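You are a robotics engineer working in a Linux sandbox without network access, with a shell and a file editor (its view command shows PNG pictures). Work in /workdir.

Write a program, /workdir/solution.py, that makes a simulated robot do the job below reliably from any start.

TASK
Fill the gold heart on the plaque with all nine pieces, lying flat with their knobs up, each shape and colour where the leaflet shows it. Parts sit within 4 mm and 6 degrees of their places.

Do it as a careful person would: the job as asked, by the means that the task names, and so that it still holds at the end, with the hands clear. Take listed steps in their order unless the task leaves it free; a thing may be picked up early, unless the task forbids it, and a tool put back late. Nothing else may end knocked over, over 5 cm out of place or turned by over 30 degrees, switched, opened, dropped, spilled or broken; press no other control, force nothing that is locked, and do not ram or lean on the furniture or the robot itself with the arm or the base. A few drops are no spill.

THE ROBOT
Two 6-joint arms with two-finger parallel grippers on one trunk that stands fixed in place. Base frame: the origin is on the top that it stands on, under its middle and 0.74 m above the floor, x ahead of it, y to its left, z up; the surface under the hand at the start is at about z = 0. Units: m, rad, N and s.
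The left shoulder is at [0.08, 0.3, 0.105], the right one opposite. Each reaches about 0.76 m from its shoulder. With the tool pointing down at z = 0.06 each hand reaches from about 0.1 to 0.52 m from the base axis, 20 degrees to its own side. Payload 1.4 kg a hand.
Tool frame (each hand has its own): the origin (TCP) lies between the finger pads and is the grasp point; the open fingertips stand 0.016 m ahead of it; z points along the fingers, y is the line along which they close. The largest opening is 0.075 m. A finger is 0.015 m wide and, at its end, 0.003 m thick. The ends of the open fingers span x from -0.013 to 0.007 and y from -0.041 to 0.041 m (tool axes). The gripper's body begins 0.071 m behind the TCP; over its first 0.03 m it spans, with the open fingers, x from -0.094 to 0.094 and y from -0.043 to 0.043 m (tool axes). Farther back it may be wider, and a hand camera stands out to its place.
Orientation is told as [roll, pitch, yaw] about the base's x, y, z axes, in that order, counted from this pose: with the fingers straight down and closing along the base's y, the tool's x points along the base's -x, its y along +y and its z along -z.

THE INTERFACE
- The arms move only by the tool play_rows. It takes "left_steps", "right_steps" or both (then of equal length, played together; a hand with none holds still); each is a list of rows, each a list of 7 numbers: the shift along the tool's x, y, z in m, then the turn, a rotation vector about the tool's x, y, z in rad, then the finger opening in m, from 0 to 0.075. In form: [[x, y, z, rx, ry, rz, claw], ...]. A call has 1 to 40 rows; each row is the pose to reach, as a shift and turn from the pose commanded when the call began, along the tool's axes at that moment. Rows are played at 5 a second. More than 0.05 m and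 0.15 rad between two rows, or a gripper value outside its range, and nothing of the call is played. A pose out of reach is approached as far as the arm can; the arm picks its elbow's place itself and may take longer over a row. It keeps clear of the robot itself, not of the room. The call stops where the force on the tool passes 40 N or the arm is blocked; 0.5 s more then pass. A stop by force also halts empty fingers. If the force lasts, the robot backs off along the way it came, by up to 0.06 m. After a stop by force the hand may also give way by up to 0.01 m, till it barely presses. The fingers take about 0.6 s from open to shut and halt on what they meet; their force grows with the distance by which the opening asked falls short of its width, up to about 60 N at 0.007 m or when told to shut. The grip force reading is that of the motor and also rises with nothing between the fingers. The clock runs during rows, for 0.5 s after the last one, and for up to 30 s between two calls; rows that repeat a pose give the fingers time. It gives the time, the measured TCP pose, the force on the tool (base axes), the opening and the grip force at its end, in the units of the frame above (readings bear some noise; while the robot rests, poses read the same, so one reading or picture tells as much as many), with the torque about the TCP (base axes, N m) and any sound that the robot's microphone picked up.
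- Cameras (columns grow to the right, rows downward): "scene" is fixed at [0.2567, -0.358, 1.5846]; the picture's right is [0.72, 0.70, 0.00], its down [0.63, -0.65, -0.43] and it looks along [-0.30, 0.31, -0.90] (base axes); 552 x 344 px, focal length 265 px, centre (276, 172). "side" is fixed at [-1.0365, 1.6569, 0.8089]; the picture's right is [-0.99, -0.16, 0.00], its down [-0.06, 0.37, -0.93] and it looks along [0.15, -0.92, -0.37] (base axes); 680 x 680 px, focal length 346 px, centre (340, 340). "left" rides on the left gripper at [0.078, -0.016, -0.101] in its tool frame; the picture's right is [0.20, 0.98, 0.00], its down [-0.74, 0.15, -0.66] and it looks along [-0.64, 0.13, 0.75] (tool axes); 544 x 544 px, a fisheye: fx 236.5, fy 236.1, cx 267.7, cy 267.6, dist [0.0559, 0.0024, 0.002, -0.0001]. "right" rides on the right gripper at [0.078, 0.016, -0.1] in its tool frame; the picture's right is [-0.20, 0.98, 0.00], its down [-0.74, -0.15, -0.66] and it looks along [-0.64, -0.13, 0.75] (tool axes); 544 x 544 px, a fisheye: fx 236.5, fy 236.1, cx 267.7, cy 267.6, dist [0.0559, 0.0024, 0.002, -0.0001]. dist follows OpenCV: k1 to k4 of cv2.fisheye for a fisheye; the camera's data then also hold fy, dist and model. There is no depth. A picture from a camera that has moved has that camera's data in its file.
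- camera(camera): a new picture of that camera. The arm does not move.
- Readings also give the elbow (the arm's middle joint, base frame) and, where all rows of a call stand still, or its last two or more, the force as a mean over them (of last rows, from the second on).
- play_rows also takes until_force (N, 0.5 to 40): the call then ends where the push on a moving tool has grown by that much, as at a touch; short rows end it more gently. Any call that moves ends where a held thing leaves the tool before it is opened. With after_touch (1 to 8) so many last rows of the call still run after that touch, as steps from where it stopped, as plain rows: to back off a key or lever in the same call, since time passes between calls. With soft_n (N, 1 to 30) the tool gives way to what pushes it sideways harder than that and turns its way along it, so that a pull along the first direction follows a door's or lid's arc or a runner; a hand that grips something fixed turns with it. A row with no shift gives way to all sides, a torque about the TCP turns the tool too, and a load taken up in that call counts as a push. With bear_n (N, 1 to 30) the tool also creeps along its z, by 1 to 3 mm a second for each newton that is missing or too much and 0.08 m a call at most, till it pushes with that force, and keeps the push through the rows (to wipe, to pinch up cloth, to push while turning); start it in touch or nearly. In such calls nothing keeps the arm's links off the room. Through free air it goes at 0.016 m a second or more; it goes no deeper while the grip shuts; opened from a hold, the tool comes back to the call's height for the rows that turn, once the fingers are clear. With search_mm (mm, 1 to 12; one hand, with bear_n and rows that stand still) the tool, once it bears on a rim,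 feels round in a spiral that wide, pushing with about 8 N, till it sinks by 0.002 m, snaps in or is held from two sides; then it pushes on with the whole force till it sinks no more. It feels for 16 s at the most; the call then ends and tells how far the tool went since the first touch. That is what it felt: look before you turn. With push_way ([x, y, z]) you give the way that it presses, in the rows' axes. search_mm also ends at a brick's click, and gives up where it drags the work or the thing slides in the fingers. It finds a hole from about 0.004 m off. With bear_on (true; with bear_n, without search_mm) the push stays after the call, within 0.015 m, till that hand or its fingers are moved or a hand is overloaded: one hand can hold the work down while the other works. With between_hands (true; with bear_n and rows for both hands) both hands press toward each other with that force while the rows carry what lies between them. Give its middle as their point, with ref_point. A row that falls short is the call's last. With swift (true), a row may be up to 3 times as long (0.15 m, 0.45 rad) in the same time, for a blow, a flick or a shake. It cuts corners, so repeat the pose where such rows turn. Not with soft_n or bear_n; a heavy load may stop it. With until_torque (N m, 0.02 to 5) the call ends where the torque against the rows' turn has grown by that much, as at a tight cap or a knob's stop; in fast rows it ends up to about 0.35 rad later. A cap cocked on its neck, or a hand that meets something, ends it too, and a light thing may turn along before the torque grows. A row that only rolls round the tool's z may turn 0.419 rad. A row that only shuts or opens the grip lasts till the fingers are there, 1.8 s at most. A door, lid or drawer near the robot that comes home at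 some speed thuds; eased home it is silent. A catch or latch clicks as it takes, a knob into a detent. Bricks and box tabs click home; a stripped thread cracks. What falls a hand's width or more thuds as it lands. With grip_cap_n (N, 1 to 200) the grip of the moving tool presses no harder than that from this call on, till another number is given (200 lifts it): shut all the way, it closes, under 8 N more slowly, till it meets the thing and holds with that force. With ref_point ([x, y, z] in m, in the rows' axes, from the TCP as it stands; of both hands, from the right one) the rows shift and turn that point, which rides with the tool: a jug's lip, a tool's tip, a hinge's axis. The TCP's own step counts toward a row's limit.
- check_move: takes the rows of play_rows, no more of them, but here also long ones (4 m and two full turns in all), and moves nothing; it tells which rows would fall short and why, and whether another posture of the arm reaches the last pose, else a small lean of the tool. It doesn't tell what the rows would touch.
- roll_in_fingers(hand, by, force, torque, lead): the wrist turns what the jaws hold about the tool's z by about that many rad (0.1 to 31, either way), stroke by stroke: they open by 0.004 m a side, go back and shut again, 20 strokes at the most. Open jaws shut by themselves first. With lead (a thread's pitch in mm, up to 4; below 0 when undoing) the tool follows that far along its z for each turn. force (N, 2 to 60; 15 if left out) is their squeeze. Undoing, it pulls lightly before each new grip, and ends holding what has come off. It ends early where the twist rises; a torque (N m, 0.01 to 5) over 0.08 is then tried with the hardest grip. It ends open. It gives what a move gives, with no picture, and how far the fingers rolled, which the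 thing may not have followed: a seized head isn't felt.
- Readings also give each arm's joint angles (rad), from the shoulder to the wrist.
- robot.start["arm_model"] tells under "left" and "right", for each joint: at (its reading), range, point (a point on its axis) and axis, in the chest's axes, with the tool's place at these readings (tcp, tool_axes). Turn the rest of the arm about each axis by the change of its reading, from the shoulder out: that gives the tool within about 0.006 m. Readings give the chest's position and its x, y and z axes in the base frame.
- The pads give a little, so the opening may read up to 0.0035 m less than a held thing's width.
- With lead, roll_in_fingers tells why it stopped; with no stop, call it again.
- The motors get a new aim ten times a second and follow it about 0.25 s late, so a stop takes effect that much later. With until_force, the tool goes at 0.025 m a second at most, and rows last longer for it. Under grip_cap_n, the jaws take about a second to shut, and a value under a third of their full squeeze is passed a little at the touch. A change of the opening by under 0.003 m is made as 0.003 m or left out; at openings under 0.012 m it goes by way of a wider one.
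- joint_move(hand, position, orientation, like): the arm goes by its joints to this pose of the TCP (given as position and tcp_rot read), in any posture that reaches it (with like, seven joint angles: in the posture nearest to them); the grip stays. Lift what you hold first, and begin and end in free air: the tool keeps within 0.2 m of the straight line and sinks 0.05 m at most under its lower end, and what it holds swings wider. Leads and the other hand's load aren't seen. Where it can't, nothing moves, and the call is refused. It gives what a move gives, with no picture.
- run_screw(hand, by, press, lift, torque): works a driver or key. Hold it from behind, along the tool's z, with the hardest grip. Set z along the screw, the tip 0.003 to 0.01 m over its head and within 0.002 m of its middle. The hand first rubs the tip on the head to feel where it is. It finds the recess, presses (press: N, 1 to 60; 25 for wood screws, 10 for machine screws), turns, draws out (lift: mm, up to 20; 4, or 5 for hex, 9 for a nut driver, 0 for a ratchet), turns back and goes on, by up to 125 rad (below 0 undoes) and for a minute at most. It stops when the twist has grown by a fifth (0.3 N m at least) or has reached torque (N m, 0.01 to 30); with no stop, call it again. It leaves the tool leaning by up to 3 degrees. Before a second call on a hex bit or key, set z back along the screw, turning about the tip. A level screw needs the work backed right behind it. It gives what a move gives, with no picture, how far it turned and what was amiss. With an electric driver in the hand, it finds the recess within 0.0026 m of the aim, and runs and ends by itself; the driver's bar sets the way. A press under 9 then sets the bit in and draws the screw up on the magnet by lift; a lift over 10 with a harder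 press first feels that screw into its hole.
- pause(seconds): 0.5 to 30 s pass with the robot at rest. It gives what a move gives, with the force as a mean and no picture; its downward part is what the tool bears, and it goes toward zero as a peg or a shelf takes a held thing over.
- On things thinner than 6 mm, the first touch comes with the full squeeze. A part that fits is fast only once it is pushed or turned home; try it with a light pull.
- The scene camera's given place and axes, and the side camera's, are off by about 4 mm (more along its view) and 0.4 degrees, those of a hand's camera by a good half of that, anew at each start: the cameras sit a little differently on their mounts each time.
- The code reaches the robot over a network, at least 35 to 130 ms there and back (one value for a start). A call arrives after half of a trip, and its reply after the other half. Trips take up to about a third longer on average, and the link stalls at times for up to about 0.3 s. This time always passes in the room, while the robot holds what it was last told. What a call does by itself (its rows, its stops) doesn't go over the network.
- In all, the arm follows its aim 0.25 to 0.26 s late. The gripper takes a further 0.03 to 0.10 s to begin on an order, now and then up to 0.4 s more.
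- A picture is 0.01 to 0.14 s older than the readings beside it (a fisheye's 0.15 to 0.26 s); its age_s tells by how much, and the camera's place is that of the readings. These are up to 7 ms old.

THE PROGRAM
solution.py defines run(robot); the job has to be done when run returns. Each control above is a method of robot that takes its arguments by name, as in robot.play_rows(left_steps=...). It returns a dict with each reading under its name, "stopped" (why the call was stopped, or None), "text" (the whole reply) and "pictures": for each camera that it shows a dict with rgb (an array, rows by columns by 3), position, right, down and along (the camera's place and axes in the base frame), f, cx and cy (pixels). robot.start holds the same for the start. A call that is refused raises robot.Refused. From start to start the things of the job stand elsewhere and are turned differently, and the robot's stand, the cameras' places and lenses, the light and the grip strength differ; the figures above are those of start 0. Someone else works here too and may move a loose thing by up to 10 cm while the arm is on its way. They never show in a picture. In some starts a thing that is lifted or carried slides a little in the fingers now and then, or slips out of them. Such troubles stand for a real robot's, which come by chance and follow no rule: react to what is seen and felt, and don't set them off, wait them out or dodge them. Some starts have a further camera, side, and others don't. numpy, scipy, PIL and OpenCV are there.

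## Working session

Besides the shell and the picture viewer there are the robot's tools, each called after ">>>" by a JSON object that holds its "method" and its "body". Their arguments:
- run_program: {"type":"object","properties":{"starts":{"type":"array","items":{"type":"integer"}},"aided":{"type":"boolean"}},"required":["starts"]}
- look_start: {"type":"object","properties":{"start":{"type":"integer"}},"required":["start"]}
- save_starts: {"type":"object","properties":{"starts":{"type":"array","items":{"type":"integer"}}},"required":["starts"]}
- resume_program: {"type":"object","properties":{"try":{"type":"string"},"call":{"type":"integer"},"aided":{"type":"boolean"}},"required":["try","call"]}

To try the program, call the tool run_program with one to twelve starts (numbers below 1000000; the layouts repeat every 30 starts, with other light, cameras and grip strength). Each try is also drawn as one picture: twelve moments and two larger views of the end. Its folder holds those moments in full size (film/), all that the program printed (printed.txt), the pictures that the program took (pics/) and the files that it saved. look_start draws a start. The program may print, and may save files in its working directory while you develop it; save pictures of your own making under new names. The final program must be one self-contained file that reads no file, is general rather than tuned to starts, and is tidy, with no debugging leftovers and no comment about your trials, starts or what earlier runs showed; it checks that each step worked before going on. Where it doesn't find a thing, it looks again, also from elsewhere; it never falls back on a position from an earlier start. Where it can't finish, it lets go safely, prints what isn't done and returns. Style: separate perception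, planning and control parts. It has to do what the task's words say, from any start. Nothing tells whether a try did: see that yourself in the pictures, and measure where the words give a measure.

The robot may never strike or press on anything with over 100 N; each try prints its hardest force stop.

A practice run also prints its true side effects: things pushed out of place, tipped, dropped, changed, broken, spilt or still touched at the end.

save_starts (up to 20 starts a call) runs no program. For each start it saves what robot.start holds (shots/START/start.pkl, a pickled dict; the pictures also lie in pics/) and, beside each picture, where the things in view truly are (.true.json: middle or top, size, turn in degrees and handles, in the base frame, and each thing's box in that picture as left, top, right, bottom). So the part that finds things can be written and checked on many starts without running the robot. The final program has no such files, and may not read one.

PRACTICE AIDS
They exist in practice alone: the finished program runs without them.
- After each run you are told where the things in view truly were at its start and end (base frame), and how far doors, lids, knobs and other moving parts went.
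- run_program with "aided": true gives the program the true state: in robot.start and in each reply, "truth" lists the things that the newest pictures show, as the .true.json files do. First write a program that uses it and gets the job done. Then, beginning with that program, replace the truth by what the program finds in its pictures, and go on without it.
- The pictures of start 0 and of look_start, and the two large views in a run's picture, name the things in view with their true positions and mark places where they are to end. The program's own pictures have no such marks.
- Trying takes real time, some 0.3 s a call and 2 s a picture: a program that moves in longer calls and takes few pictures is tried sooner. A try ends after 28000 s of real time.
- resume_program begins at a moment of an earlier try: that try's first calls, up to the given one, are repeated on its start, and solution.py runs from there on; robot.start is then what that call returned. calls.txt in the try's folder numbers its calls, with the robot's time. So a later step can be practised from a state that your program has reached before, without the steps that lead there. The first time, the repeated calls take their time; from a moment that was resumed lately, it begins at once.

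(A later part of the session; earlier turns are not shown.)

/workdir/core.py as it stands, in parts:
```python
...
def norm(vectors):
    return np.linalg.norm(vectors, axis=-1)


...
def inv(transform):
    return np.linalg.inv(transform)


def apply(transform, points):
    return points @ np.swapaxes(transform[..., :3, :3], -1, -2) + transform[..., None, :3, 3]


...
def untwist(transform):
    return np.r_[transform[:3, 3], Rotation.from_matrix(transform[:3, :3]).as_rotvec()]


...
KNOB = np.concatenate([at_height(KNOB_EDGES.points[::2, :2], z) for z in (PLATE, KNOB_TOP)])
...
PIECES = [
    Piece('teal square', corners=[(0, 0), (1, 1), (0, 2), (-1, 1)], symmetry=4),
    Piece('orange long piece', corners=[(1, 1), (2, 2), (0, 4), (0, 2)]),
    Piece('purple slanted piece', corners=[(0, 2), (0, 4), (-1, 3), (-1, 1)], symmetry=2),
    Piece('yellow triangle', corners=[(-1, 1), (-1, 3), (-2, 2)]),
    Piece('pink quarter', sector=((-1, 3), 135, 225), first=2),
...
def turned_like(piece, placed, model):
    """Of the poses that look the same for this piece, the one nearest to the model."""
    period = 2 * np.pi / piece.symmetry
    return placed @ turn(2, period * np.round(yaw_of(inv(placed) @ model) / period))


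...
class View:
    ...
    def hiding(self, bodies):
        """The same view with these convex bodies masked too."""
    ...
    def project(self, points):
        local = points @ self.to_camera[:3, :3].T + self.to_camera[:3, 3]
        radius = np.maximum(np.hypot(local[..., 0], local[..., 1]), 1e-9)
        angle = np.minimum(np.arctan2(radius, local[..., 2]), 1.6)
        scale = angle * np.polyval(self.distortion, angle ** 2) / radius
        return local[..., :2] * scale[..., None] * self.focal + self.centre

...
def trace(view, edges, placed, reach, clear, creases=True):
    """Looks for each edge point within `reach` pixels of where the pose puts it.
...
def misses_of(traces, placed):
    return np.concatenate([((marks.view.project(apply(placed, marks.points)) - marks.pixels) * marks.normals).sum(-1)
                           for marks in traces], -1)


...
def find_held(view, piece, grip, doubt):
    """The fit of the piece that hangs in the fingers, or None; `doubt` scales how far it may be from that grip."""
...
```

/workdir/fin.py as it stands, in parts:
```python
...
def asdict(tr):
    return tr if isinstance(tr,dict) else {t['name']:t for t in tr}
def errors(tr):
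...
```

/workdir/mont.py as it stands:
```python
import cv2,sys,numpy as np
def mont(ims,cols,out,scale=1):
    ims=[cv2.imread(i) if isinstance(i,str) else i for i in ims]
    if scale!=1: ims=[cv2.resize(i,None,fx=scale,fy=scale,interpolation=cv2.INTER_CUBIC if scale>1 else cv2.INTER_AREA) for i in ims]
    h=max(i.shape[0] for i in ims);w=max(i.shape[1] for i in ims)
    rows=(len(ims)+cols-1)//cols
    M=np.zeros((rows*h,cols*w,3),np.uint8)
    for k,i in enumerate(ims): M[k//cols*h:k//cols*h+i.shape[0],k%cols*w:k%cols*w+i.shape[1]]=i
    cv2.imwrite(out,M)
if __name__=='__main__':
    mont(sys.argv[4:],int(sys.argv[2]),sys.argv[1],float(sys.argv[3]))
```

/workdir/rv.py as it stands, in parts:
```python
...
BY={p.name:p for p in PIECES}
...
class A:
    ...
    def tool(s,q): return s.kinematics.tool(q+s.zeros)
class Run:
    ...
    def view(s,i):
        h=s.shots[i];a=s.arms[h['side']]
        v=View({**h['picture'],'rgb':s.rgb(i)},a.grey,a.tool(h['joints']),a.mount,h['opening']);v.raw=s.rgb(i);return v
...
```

View /workdir/v/a.png

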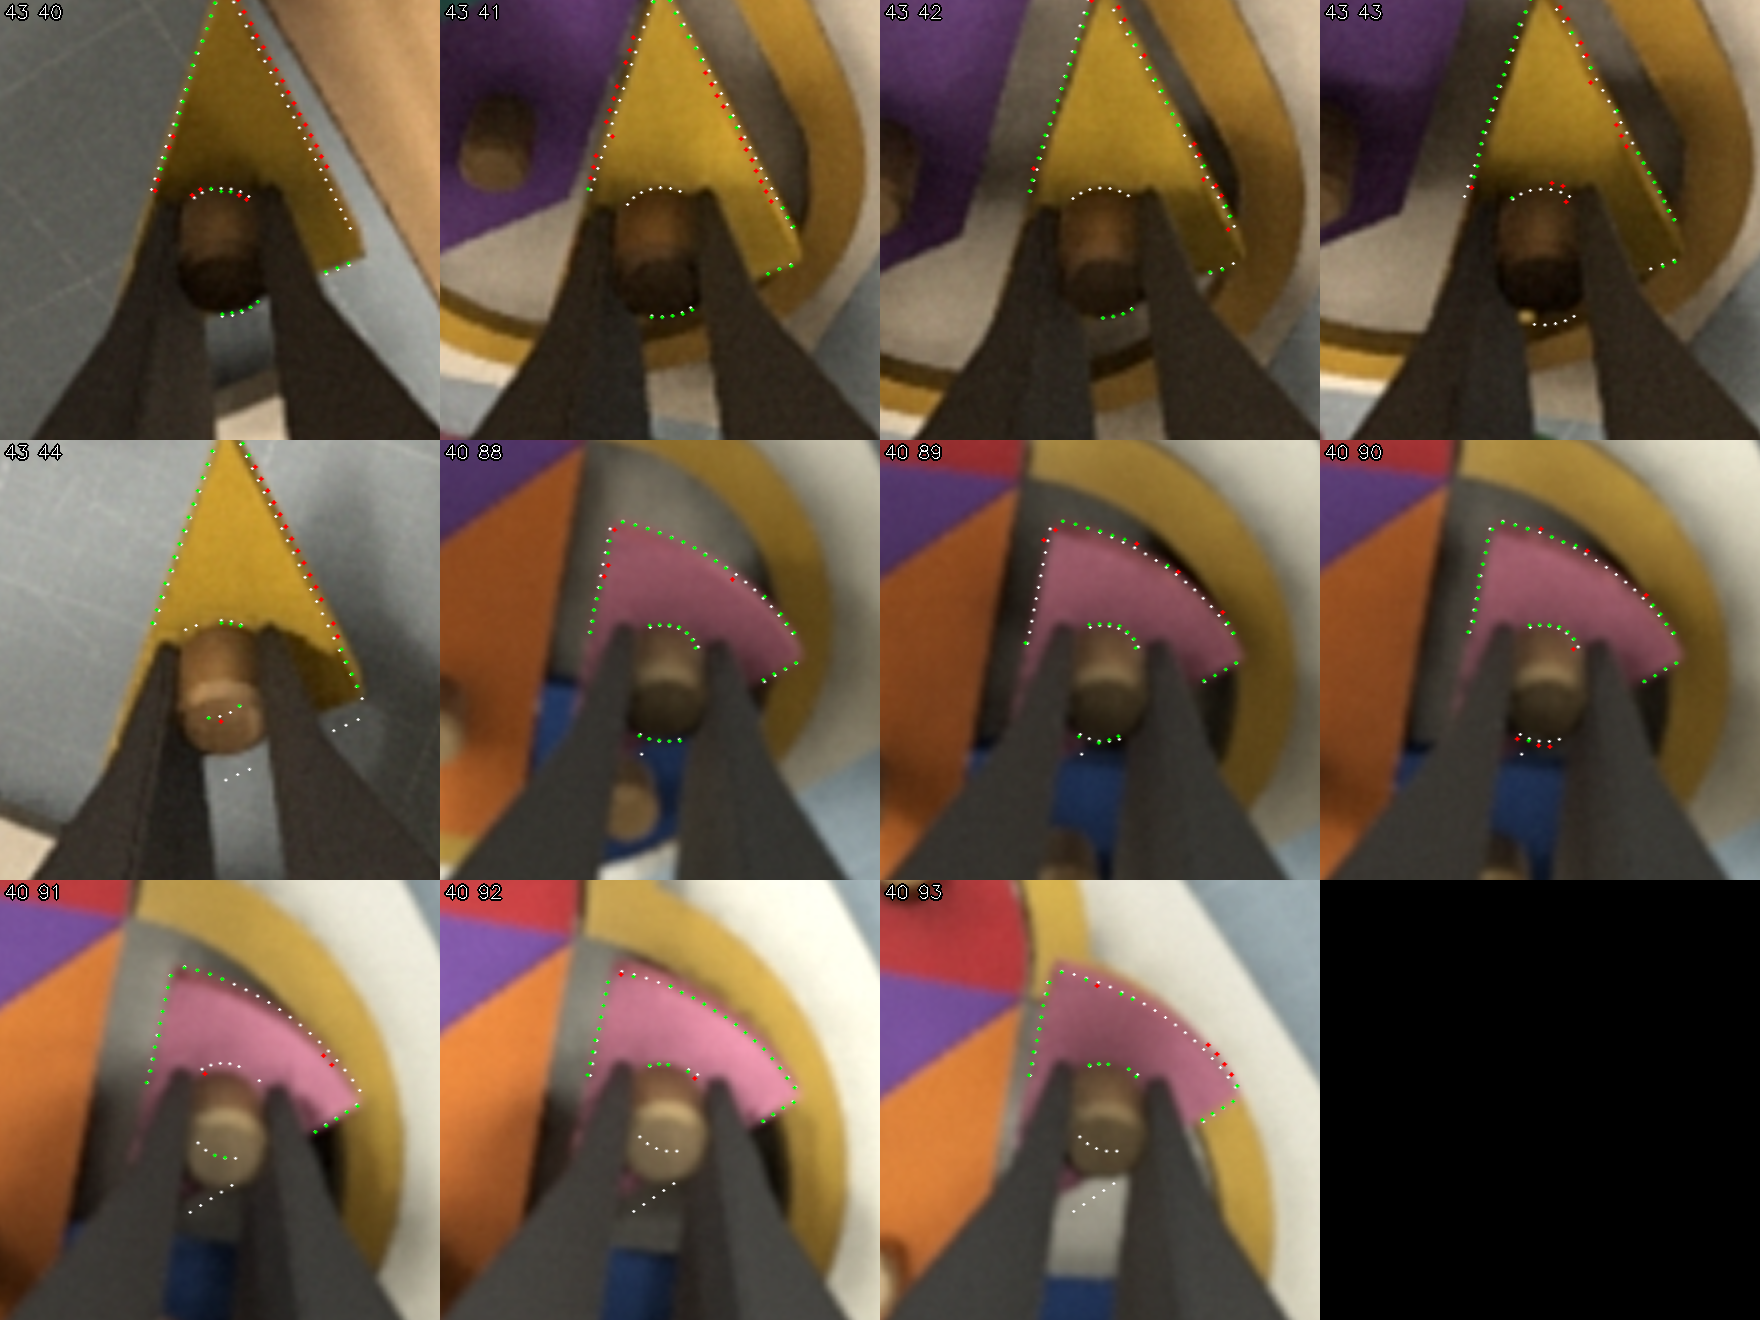

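```bash
cd /workdir; cat > q.py <<'E'
from rv import *
out=[]
for d in sorted(glob.glob('runs/01[234]_*')):
    r=Run(d[5:]);ref=None;n=0
    for i,h in enumerate(r.shots):
        if not h['piece']: ref=None;n=0;continue
        n+=1
        p=BY[h['piece']]
        if n==1: continue
        if n==2: ref=h['grip']
        ref=turned_like(p,ref,h['grip'])
        v=r.view(i)
        if not 0.007<h['opening']<0.015: continue
        T=v.tool@ref
        m=trace(v.hiding([apply(T,KNOB)]),p.edges,T,5,True)
        ms=np.abs(misses_of([m],T));w=m.weights>0
        c=m.counted
        f=find_held(v,p,ref,1.0)
        mv=np.nan
        if f:
            mv=np.sqrt(np.mean(((v.project(apply(f.pose,m.points[c]))-v.project(apply(T,m.points[c])))*m.normals[c]).sum(1)**2))
        out.append((d[5:],i,n,p.name,((ms<0.8)&w&c).sum()/c.sum(),((ms<1.6)&w&c).sum()/c.sum(),((ms>=1.6)&w&c).sum()/c.sum(),mv,f and f.quality,f and untwist(inv(T)@f.pose)*1e3,ref))
pickle.dump(out,open('q.pkl','wb'))
a=np.array([o[4:8] for o in out],float)
print(len(a),np.nanpercentile(a,[1,5,25,50,75,95,99],axis=0).round(2).tolist())
for o in out:
    if not o[7]<1.5: print(o[:4],np.round(o[4:8],2).tolist(),o[8] and round(o[8],2),o[9])
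E
time python3 q.py
```

```text
1178 [[0.1, 0.18, 0.0, 0.03], [0.36, 0.45, 0.0, 0.06], [0.66, 0.83, 0.0, 0.12], [0.85, 0.95, 0.03, 0.21], [0.95, 0.99, 0.11, 0.47], [1.0, 1.0, 0.34, 3.47], [1.0, 1.0, 0.51, 6.74]]
('012_start10', 18, 5, 'teal square') [0.62, 0.62, 0.37, 2.26] 0.87 [ 1.9  1.9 -0.3  0.8 -1.   0.6]
('012_start10', 53, 5, 'pink quarter') [0.43, 0.45, 0.55, 1.84] 1.0 [ 3.   0.3 -3.   0.8  9.2  3.3]
('012_start10', 61, 5, 'red quarter') [0.19, 0.62, 0.0, 4.19] 0.78 [  -1.2   -2.    -3.4 -315.4  307.3  -11.4]
('012_start10', 71, 6, 'blue quarter') [0.57, 0.57, 0.43, 2.43] 0.97 [  1.4   1.9  -1.8 -49.5  77.1   9.2]
('012_start10', 80, 2, 'pink wedge') [0.56, 0.65, 0.18, nan] None None
('012_start10', 81, 3, 'pink wedge') [0.32, 0.62, 0.38, 1.68] 0.82 [   0.9   -1.5   -2.5 -228.7 -223.5   14.6]
('012_start10', 83, 5, 'pink wedge') [0.35, 0.38, 0.59, 1.9] 0.85 [   0.    -1.4   -1.5 -199.3 -182.7   19.8]
('012_start10', 91, 13, 'pink wedge') [0.53, 0.71, 0.15, nan] None None
('012_start10', 92, 14, 'pink wedge') [0.53, 0.71, 0.15, nan] None None
('012_start10', 93, 15, 'pink wedge') [0.53, 0.62, 0.38, nan] None None
('012_start10', 95, 17, 'pink wedge') [0.56, 0.71, 0.29, nan] None None
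('012_start10', 97, 19, 'pink wedge') [0.53, 0.68, 0.15, nan] None None
('012_start10', 108, 7, 'pink wedge') [0.43, 0.48, 0.0, nan] None None
('012_start10', 120, 5, 'green wedge') [0.18, 0.18, 0.4, 1.72] 0.68 [  2.3   2.6  -2.2  69.9 -68.6  15.6]
('012_start10', 155, 5, 'blue quarter') [0.52, 0.53, 0.45, 1.81] 0.98 [ 1.3  1.3 -0.2  7.2 20.1 11. ]
('012_start2', 93, 3, 'pink quarter') [0.77, 0.81, 0.16, 1.55] 0.84 [  0.6   1.7   0.2 305.7 -72.5 -46.4]
('012_start2', 104, 5, 'red quarter') [0.28, 0.62, 0.38, 2.62] 0.98 [  2.    1.   -1.5 -81.9  81.8 -10.5]
('012_start2', 135, 7, 'green wedge') [0.36, 0.36, 0.05, 4.74] 0.7 [   4.     0.3   -6.9 -184.8  477.5 -261.1]
('012_start2', 166, 16, 'orange long piece') [0.34, 0.54, 0.44, 1.73] 0.99 [ -0.2   0.3   0.    0.1  14.  -46.9]
('012_start2', 285, 7, 'yellow triangle') [0.47, 0.47, 0.53, nan] None None
('012_start2', 366, 4, 'orange long piece') [0.69, 0.94, 0.05, 1.96] 0.9 [ 1.9 -1.8 -0.3 -9.2  0.3  2.3]
('012_start28', 19, 6, 'teal square') [0.66, 0.66, 0.32, 1.6] 0.86 [ 0.9  0.9  0.6  1.3 -4.7  0.1]
('012_start28', 44, 5, 'yellow triangle') [0.44, 0.44, 0.56, 11.26] 0.69 [ -7.3  -7.   -0.2 -66.1  68.4   0.7]
('012_start28', 63, 16, 'pink quarter') [0.46, 0.51, 0.49, 1.68] 0.93 [ 2.4  0.7 -2.4 -3.6  6.9  4.9]
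('012_start28', 75, 5, 'red quarter') [0.27, 0.55, 0.05, 5.29] 0.8 [ -6.6   3.5  -3.4 -44.4 -76.5  43.5]
('012_start28', 94, 4, 'pink wedge') [0.33, 0.41, 0.12, 4.74] 0.65 [   5.5    0.1    4.8   42.1 -764.3 -156.9]
('012_start28', 101, 4, 'green wedge') [0.43, 0.43, 0.16, nan] None None
('012_start28', 126, 4, 'purple slanted piece') [0.09, 0.23, 0.49, 4.12] 0.96 [ 0.7  0.6  1.5  7.2 -7.2 75.7]
('012_start28', 127, 5, 'purple slanted piece') [0.09, 0.16, 0.32, 6.85] 0.97 [   1.6    1.6    0.8  109.1 -124.5  160.2]
('012_start28', 128, 6, 'purple slanted piece') [0.09, 0.16, 0.31, 6.46] 0.93 [  0.8   1.2   1.6   4.7  -6.2 132.7]
('012_start28', 129, 7, 'purple slanted piece') [0.11, 0.18, 0.3, 6.74] 0.92 [   1.7    1.7    0.6  106.7 -134.2  158.3]
('012_start28', 130, 8, 'purple slanted piece') [0.12, 0.19, 0.28, 6.96] 0.97 [   1.6    1.4    0.9  107.6 -127.1  160.2]
('012_start28', 131, 9, 'purple slanted piece') [0.09, 0.19, 0.31, 6.5] 0.93 [  0.9   1.1   1.4   1.3  -3.5 132.7]
('012_start28', 132, 10, 'purple slanted piece') [0.14, 0.19, 0.31, 6.81] 0.97 [   1.8    1.8    0.5  109.4 -137.4  160.1]
('012_start28', 133, 11, 'purple slanted piece') [0.11, 0.19, 0.31, 6.81] 1.0 [   1.7    1.8    0.6  108.7 -135.8  159.9]
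('012_start28', 134, 12, 'purple slanted piece') [0.09, 0.19, 0.35, 6.74] 0.96 [   1.6    1.6    0.8  108.3 -136.3  159.1]
('012_start28', 135, 13, 'purple slanted piece') [0.09, 0.2, 0.3, 6.49] 0.93 [   0.5    0.     2.7   94.3 -112.5  149.5]
('012_start28', 136, 14, 'purple slanted piece') [0.12, 0.23, 0.34, 6.18] 0.86 [ -0.   -0.8   3.4  83.6 -99.5 139.8]
('012_start28', 137, 15, 'purple slanted piece') [0.08, 0.15, 0.36, 7.0] 0.99 [   1.5    1.5    0.8   87.7 -109.1  162.7]
('012_start28', 138, 16, 'purple slanted piece') [0.12, 0.16, 0.31, 7.18] 0.96 [   1.4    1.2    1.1  100.8 -126.6  168.1]
('012_start28', 139, 17, 'purple slanted piece') [0.07, 0.11, 0.26, 8.32] 0.88 [   3.3    2.4   -0.9  277.3 -348.7  193.9]
('012_start28', 140, 18, 'purple slanted piece') [0.09, 0.16, 0.3, 7.28] 0.96 [   1.9    1.5    0.8  108.2 -136.9  161.4]
('012_start28', 148, 4, 'blue quarter') [0.67, 0.73, 0.27, 2.06] 0.78 [  -0.6    0.3   -3.5 -134.2 -135.    12.8]
('013_start0', 40, 4, 'purple slanted piece') [0.74, 0.75, 0.0, 4.43] 0.86 [ -6.4  -3.5  -7.2  40.6 -80.4 -24.8]
('013_start0', 41, 5, 'purple slanted piece') [0.55, 0.55, 0.0, 4.21] 0.85 [  -4.5   -2.6   -4.5   71.4 -127.3  -47.3]
('013_start0', 78, 8, 'red quarter') [0.48, 0.53, 0.32, 2.59] 0.78 [ 2.1 -3.5 -1.6 43.3 23.9  9.7]
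('013_start0', 101, 9, 'pink wedge') [0.44, 0.44, 0.09, nan] None None
('013_start0', 110, 5, 'green wedge') [0.32, 0.36, 0.02, nan] None None
('013_start17', 30, 13, 'teal square') [0.64, 0.64, 0.14, nan] None None
('013_start17', 50, 4, 'purple slanted piece') [0.36, 0.4, 0.0, 6.35] 0.97 [-14.5  13.6 -10.9 -32.7 -39.1  36.6]
('013_start17', 62, 8, 'yellow triangle') [0.41, 0.44, 0.0, 6.03] 0.84 [-3.6 -3.4  2.6 15.9 -3.5 -5.8]
('013_start17', 80, 5, 'red quarter') [0.63, 0.67, 0.28, 2.13] 0.68 [   2.5    2.5    1.6  134.5 -136.9   14.2]
('013_start17', 92, 8, 'blue quarter') [0.27, 0.4, 0.57, 2.22] 0.98 [  1.    1.9  -1.3 -66.6  -0.7 -13.4]
('013_start17', 171, 14, 'green wedge') [0.26, 0.32, 0.11, nan] None None
('013_start2', 42, 5, 'purple slanted piece') [0.36, 0.71, 0.26, 2.33] 0.99 [ -1.2   4.6  -3.9 -42.2 -16.5   9.8]
('013_start2', 50, 4, 'yellow triangle') [0.33, 0.4, 0.48, nan] None None
('013_start2', 61, 7, 'pink quarter') [0.57, 0.59, 0.03, 3.25] 0.95 [ -2.7   4.1  -4.2 -58.1 -36.2  -5.3]
('013_start2', 70, 5, 'red quarter') [0.56, 0.59, 0.03, 2.98] 0.71 [  2.7   0.9  -2.2 -35.4 109.1 -54.7]
('013_start2', 80, 5, 'blue quarter') [0.34, 0.55, 0.0, 3.75] 0.91 [  2.3   3.6  -2.6 -89.7  54.   -7.1]
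('013_start2', 102, 4, 'green wedge') [0.4, 0.4, 0.35, 4.1] 0.68 [   9.8    6.    -8.5   66.3 -102.3  -24.3]
('013_start28', 18, 5, 'teal square') [0.68, 0.68, 0.32, 2.47] 0.91 [ 1.9  1.8  0.1  0.5 -4.1 -2.7]
('013_start28', 78, 17, 'orange long piece') [0.7, 0.7, 0.29, 2.62] 0.94 [  4.    1.1  -3.9  -3.5 -14.7  13.1]
('013_start28', 100, 6, 'pink quarter') [0.55, 0.61, 0.32, 4.49] 0.8 [   6.     3.5   -2.3  290.1 -546.    73.7]
('013_start28', 109, 5, 'red quarter') [0.38, 0.53, 0.02, 3.95] 0.7 [ -3.7   0.6  -1.6 -29.4 -89.   96.7]
('013_start28', 118, 5, 'blue quarter') [0.58, 0.58, 0.0, 4.43] 1.0 [  3.1   4.6  -3.9 -74.6  93.3  26.8]
('013_start28', 128, 5, 'pink wedge') [0.29, 0.4, 0.06, 7.48] 0.65 [   6.3    1.7    7.8  297.3 -851.6 -133.1]
('013_start28', 138, 5, 'green wedge') [0.34, 0.34, 0.07, 3.59] 0.79 [  8.3   5.8  -8.2  37.3 -55.3   9.8]
('014_start33', 18, 5, 'teal square') [0.67, 0.67, 0.31, 2.35] 1.0 [  1.3   1.1  -0.4 -61.2  57.9   3.5]
('014_start33', 28, 6, 'orange long piece') [0.75, 0.77, 0.22, 1.58] 0.99 [ -1.4   1.2  -0.4 -17.6  -8.7   4.5]
('014_start33', 46, 4, 'yellow triangle') [0.53, 0.53, 0.47, 3.03] 0.69 [   3.7    2.8    1.4  219.9 -367.8  -33. ]
('014_start33', 55, 5, 'pink quarter') [0.59, 0.59, 0.1, 2.97] 0.89 [-2.8  3.8 -3.1 -8.2 -2.2 -2.7]
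('014_start33', 64, 5, 'red quarter') [0.6, 0.63, 0.03, 3.68] 0.95 [  3.8   3.5  -3.  -55.5  47.9  -1. ]
('014_start33', 73, 5, 'blue quarter') [0.39, 0.57, 0.07, 3.3] 1.0 [  2.2   3.3  -2.5 -45.8  25.4   9.7]
('014_start33', 91, 5, 'green wedge') [0.42, 0.47, 0.37, 1.67] 0.81 [  3.4   1.1  -2.6  -1.3 -74.7  16.4]
('014_start34', 18, 5, 'teal square') [0.69, 0.69, 0.31, 2.41] 0.9 [  1.8   1.8   0.2   4.8 -10.5  -1.8]
('014_start34', 44, 5, 'yellow triangle') [0.37, 0.37, 0.43, 4.25] 0.93 [-11.4   7.  -11.6  31.9  47.  -18.5]
('014_start34', 63, 5, 'red quarter') [0.49, 0.49, 0.02, 3.67] 0.66 [  -3.7    1.    -2.3  -42.7 -113.    70.7]
('014_start34', 73, 5, 'blue quarter') [0.31, 0.53, 0.02, 4.09] 0.95 [  2.4   3.7  -2.6 -76.7  51.1   6.4]
('014_start34', 83, 5, 'pink wedge') [0.46, 0.48, 0.11, nan] None None
('014_start34', 94, 5, 'green wedge') [0.43, 0.43, 0.05, nan] None None
('014_start35', 19, 6, 'teal square') [0.65, 0.68, 0.32, 1.72] 0.84 [  0.9   0.5   0.  -16.9  68.9   0.9]
('014_start35', 42, 2, 'yellow triangle') [0.07, 0.14, 0.4, 5.64] 0.72 [  -0.2   -2.3    0.5   -5.6  -41.9 -146.1]
('014_start35', 43, 3, 'yellow triangle') [0.12, 0.17, 0.4, 5.69] 0.8 [   0.    -3.8    4.6  -25.6  -46.4 -148.5]
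('014_start35', 44, 4, 'yellow triangle') [0.05, 0.12, 0.5, 5.68] 0.73 [   0.1   -3.7    4.7  -16.2  -45.6 -150. ]
('014_start35', 45, 5, 'yellow triangle') [0.07, 0.12, 0.24, 5.36] 0.85 [  -0.4    2.5    3.1  735.3   34.9 -196.6]
('014_start35', 55, 6, 'pink quarter') [0.4, 0.69, 0.29, 3.04] 0.72 [   5.4    2.6   -3.4  265.  -500.3   59.7]
('014_start35', 64, 5, 'red quarter') [0.3, 0.59, 0.02, 3.87] 0.84 [-5.9  3.7 -1.9 24.  41.8  6.8]
('014_start35', 71, 3, 'blue quarter') [0.75, 0.95, 0.05, 1.72] 0.9 [ -1.6   3.9  -4.  554.7 168.1 -60.1]
('014_start35', 89, 4, 'green wedge') [0.37, 0.37, 0.22, 4.15] 0.86 [  0.3   3.    2.  -84.   -5.3  24.7]
('014_start37', 17, 4, 'teal square') [0.67, 0.67, 0.32, 2.54] 0.91 [  1.9   1.7   0.1 -15.8  -2.4   2.3]
('014_start37', 44, 5, 'yellow triangle') [0.59, 0.61, 0.35, nan] None None
('014_start37', 63, 5, 'red quarter') [0.45, 0.53, 0.03, 3.22] 0.66 [ -2.9   0.2  -0.9  -2.4 -73.6  76.8]
('014_start37', 72, 5, 'blue quarter') [0.62, 0.62, 0.0, 3.91] 0.75 [  -0.2    0.3    1.  -110.5  201.4   13.9]
('014_start37', 81, 5, 'pink wedge') [0.42, 0.46, 0.44, nan] None None
('014_start37', 89, 4, 'green wedge') [0.2, 0.37, 0.05, 4.61] 0.75 [  -0.1    7.7    1.7  717.9   36.7 -162.7]
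('014_start40', 57, 5, 'pink quarter') [0.49, 0.59, 0.4, 1.98] 0.89 [ -0.4   0.3   1.1 -26.1 108.1  51.9]
('014_start40', 67, 5, 'red quarter') [0.55, 0.63, 0.01, 6.48] 0.71 [   9.8    9.6   -1.3  237.7 -241.1   12.1]
('014_start40', 77, 5, 'blue quarter') [0.6, 0.6, 0.0, 4.46] 0.98 [  3.5   5.1  -4.1 -80.5  90.6  19.9]
('014_start40', 85, 3, 'pink wedge') [0.36, 0.45, 0.24, nan] None None
('014_start40', 86, 4, 'pink wedge') [0.45, 0.61, 0.15, nan] None None
('014_start40', 89, 7, 'pink wedge') [0.36, 0.48, 0.15, nan] None None
('014_start40', 94, 12, 'pink wedge') [0.7, 0.91, 0.06, 1.58] 0.76 [   1.    -1.4    0.4 -220.9 -242.5  -63.3]
('014_start40', 95, 13, 'pink wedge') [0.76, 0.94, 0.03, 3.01] 0.81 [   2.4   -2.3    0.6 -266.9 -264.6    6. ]
('014_start40', 96, 14, 'pink wedge') [0.45, 0.61, 0.33, 2.58] 0.94 [  1.9  -1.4  -9.  224.3 226.  -13. ]
('014_start40', 112, 5, 'blue quarter') [0.59, 0.59, 0.0, 3.92] 0.98 [  3.    4.4  -3.8 -81.1  81.4  16.1]
('014_start40', 122, 5, 'green wedge') [0.43, 0.43, 0.02, 3.5] 0.71 [   9.5    3.2   -7.2   32.1 -100.5    5.4]
('014_start43', 25, 4, 'orange long piece') [0.75, 0.76, 0.13, 2.37] 0.79 [  -0.4   -0.8    1.9 -178.9   50.4  -26.4]
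('014_start43', 43, 4, 'yellow triangle') [0.41, 0.57, 0.41, 1.91] 0.84 [ -0.6   1.2   4.9 360.2 204.    2.5]
('014_start43', 54, 7, 'yellow triangle') [0.23, 0.26, 0.28, nan] None None
('014_start43', 74, 6, 'yellow triangle') [0.53, 0.61, 0.06, nan] None None
('014_start43', 101, 5, 'pink quarter') [0.37, 0.41, 0.56, 2.41] 0.69 [  0.5   2.4   0.9  31.5  -6.9 -13.1]
('014_start43', 113, 5, 'red quarter') [0.19, 0.24, 0.45, 3.85] 1.0 [ -0.6   5.2  -2.9 -31.5  -1.4   6.6]
('014_start43', 126, 9, 'blue quarter') [0.6, 0.6, 0.0, nan] None None
('014_start43', 138, 5, 'pink wedge') [0.35, 0.45, 0.29, nan] None None
('014_start43', 154, 5, 'green wedge') [0.26, 0.38, 0.55, 3.47] 0.67 [ -4.2   0.1   3.5  39.3 522.  127.5]
('014_start46', 18, 5, 'teal square') [0.34, 0.64, 0.33, 2.41] 1.0 [  1.1   2.4  -1.9 -61.7  41.2   3.2]
('014_start46', 45, 5, 'yellow triangle') [0.41, 0.41, 0.0, 6.37] 0.72 [  -7.5   -4.4   -3.4  135.4 -198.9 -163.4]
('014_start46', 63, 5, 'red quarter') [0.31, 0.49, 0.13, 3.29] 1.0 [ -2.6   3.9  -2.2 -73.2 -29.1  20.1]
('014_start46', 72, 5, 'blue quarter') [0.59, 0.61, 0.36, 3.55] 0.68 [  1.8   0.6  -0.2   6.4 164.1  80.7]
('014_start46', 91, 5, 'green wedge') [0.37, 0.42, 0.35, 2.98] 0.78 [   6.6    2.4   -4.    32.2 -149.4   23.3]
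('014_start48', 113, 5, 'yellow triangle') [0.37, 0.42, 0.43, 4.44] 0.88 [  -9.1    5.   -10.9  -95.4 -161.6   76.2]
('014_start48', 129, 5, 'purple slanted piece') [0.53, 0.53, 0.26, nan] None None
('014_start48', 170, 3, 'pink quarter') [0.41, 0.54, 0.41, nan] None None
('014_start48', 172, 5, 'pink quarter') [0.29, 0.44, 0.54, 2.59] 0.83 [  -4.9   -6.2    5.9 -248.4  252.1  -15.8]
('014_start48', 180, 4, 'red quarter') [0.39, 0.53, 0.46, 2.9] 0.75 [ -2.6   0.3  -1.6 -41.4 -76.3  76. ]
('014_start48', 189, 5, 'blue quarter') [0.58, 0.58, 0.25, nan] None None
('014_start48', 193, 9, 'blue quarter') [0.58, 0.58, 0.0, 4.32] 1.0 [  3.    4.3  -3.1 -67.4  84.3  24.9]
('014_start48', 202, 5, 'pink wedge') [0.41, 0.45, 0.51, nan] None None
('014_start48', 212, 5, 'green wedge') [0.41, 0.45, 0.11, nan] None None
('014_start52', 46, 5, 'yellow triangle') [0.37, 0.42, 0.5, 2.95] 0.74 [ -5.9  -1.   -4.5 -30.8 122.8  16.2]
('014_start52', 55, 5, 'pink quarter') [0.52, 0.57, 0.06, 3.13] 0.83 [ -2.4   2.9  -3.6 -86.3 -87.8 -14.3]
('014_start52', 64, 5, 'red quarter') [0.43, 0.46, 0.54, 1.76] 1.0 [-3.   0.4 -2.6  4.5 -4.4 -4.5]
('014_start52', 80, 4, 'pink wedge') [0.43, 0.43, 0.02, 5.1] 0.67 [   2.     7.8    1.9  682.2 -223.3   96.2]
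('014_start52', 93, 5, 'green wedge') [0.31, 0.31, 0.12, 4.68] 0.67 [ -3.9   0.    6.2  42.7 659.9 124.3]
('014_start56', 68, 5, 'red quarter') [0.58, 0.6, 0.02, nan] None None
('014_start56', 86, 5, 'pink wedge') [0.43, 0.43, 0.02, 6.9] 0.79 [   3.8   14.3   -7.6 -194.7   37.3 -136.2]
('014_start56', 95, 5, 'green wedge') [0.33, 0.33, 0.21, 4.04] 0.82 [  0.1   7.2  -1.6 332.7   7.9 -88.2]
('014_start57', 18, 5, 'teal square') [0.66, 0.66, 0.32, 1.74] 0.96 [  1.    1.7  -1.5 -46.   29.5   9.2]
('014_start57', 46, 5, 'yellow triangle') [0.17, 0.17, 0.28, nan] None None
('014_start57', 55, 5, 'pink quarter') [0.42, 0.75, 0.23, 1.5] 0.8 [  -1.2   -0.8    0.5 -159.5   92.7   25.4]
('014_start57', 64, 5, 'red quarter') [0.42, 0.63, 0.0, nan] None None
('014_start57', 76, 5, 'blue quarter') [0.6, 0.62, 0.0, nan] None None
('014_start57', 100, 4, 'green wedge') [0.39, 0.39, 0.41, 4.69] 0.92 [   1.6   -0.1   -5.4 -235.   550.6 -248.3]
('014_start59', 19, 6, 'teal square') [0.64, 0.64, 0.04, 2.01] 0.7 [ -0.1   0.3   0.5 -37.3 116.   -6.6]
('014_start59', 38, 5, 'purple slanted piece') [0.64, 0.68, 0.3, 1.59] 1.0 [  0.1   1.2   1.  -64.2   5.3   2.4]
('014_start59', 64, 5, 'yellow triangle') [0.45, 0.45, 0.55, nan] None None
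('014_start59', 100, 9, 'teal square') [0.66, 0.68, 0.31, 2.44] 0.93 [ 1.6  1.8  0.5  3.6  0.3 -1. ]
('014_start59', 140, 5, 'yellow triangle') [0.45, 0.55, 0.24, nan] None None
('014_start59', 150, 6, 'pink quarter') [0.38, 0.56, 0.43, 2.59] 0.87 [ -0.9   2.2  -0.7 -54.8   4.5 -28.6]
('014_start59', 160, 5, 'red quarter') [0.18, 0.28, 0.55, 3.43] 0.74 [  -0.5    2.2    0.1 -129.7    0.2   21.6]
('014_start59', 195, 6, 'green wedge') [0.41, 0.41, 0.34, nan] None None
real	2m26.462s
user	2m20.928s
sys	0m4.422s
```

```bash
cd /workdir; cat > q.py <<'E'
import pickle,glob,collections
from fin import *
rows=collections.defaultdict(list);stage=collections.defaultdict(lambda:collections.defaultdict(list))
BY={p.name:p for p in PIECES}
for d in sorted(glob.glob('runs/01[34]_*')):
    if d.endswith(('48','34')): continue
    S=pickle.load(open(d+'/log.pkl','rb'))['shots'];known={}
    for i,h in enumerate(S):
        if h['truth']: known.update(asdict(h['truth']))
        if i>1 and S[i-2]['piece'] and not S[i-1]['piece'] and not h['piece'] and S[i-2]['piece'] in h['seated']:
            p=BY[S[i-2]['piece']];E=errors(known)
            e=E[p.name][0];c=p.corners[0].frame[:3,:3].T@e
            rows[p.name].append((c[0],c[1],E[p.name][1]))
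            for n in h['seated']: stage[p.name][n].append(norm(E[n][0][:2]))
for p in PIECES:
    a=np.array(rows[p.name]);print(f'{p.name:21s}',len(a),'mean',a.mean(0),'sd',a.std(0),'min',a.min(0),'max',a.max(0))
    print('      worst of each:',np.array([max(stage[p.name][q.name]) for q in PIECES if stage[p.name][q.name]]),'median',np.array([np.median(stage[p.name][q.name]) for q in PIECES if stage[p.name][q.name]]))
E
python3 q.py
```

```text
teal square           15 mean [0.8 0.1 0.1] sd [0.4 0.4 0.2] min [-0.1 -0.7 -0. ] max [1.1 1.  1. ]
      worst of each: [1.2 4.3] median [0.9 4.3]
orange long piece     16 mean [ 1.2 -0.4 -0. ] sd [0.7 0.7 0.4] min [-0.4 -0.9 -1. ] max [2.3 1.2 1. ]
      worst of each: [1.6 2.4 2.4] median [0.9 1.6 2.4]
purple slanted piece  16 mean [ 1.4  0.  -0.1] sd [0.5 0.6 0.4] min [-0.2 -1.3 -1. ] max [2.1 0.9 1. ]
      worst of each: [1.6 2.5 2.1 2.4] median [0.9 1.2 1.3 2.4]
yellow triangle       19 mean [ 2.6  0.6 -0. ] sd [1.4 0.8 0.6] min [-1.3 -1.4 -1. ] max [4.8 2.5 1. ]
      worst of each: [5.  7.4 7.9 4.9] median [1.4 1.3 2.1 2.6]
pink quarter          14 mean [ 2.4  1.4 -0.1] sd [0.5 0.7 0.5] min [ 1.5  0.  -1. ] max [2.9 2.4 1. ]
      worst of each: [3.2 3.4 3.2 3.5 3.7] median [1.  1.2 2.  3.  3.2]
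red quarter           14 mean [1.9 0.4 0. ] sd [0.3 0.7 0.5] min [ 1.3 -0.9 -1. ] max [2.6 2.  1. ]
      worst of each: [2.3 3.4 3.2 3.5 4.3 2.8] median [1.  1.2 2.  3.1 3.1 2.1]
blue quarter          15 mean [ 1.3 -0.2 -0. ] sd [0.5 0.4 0. ] min [ 0.6 -1.  -0. ] max [1.8 0.6 0. ]
      worst of each: [1.6 2.1 1.9 3.4 4.4 2.2 2.1 1. ] median [1.  0.7 1.3 2.1 3.  1.9 1.5 1. ]
pink wedge            16 mean [0.7 1.3 0.3] sd [1.3 1.3 0.8] min [-2.  0. -1.] max [2.  4.4 2. ]
      worst of each: [1.4 1.9 2.3 3.4 3.5 2.2 4.  4.6] median [1.  1.1 1.3 2.1 2.2 1.9 1.4 2. ]
green wedge           14 mean [ 2.4  0.4 -0.5] sd [0.7 0.8 0.8] min [ 1.3 -1.6 -2. ] max [3.8 1.3 1. ]
      worst of each: [2.1 2.4 2.3 3.4 3.1 2.2 2.1 2.5 3.8] median [1.  1.9 1.3 2.1 2.2 1.9 1.8 2.1 2.5]
```

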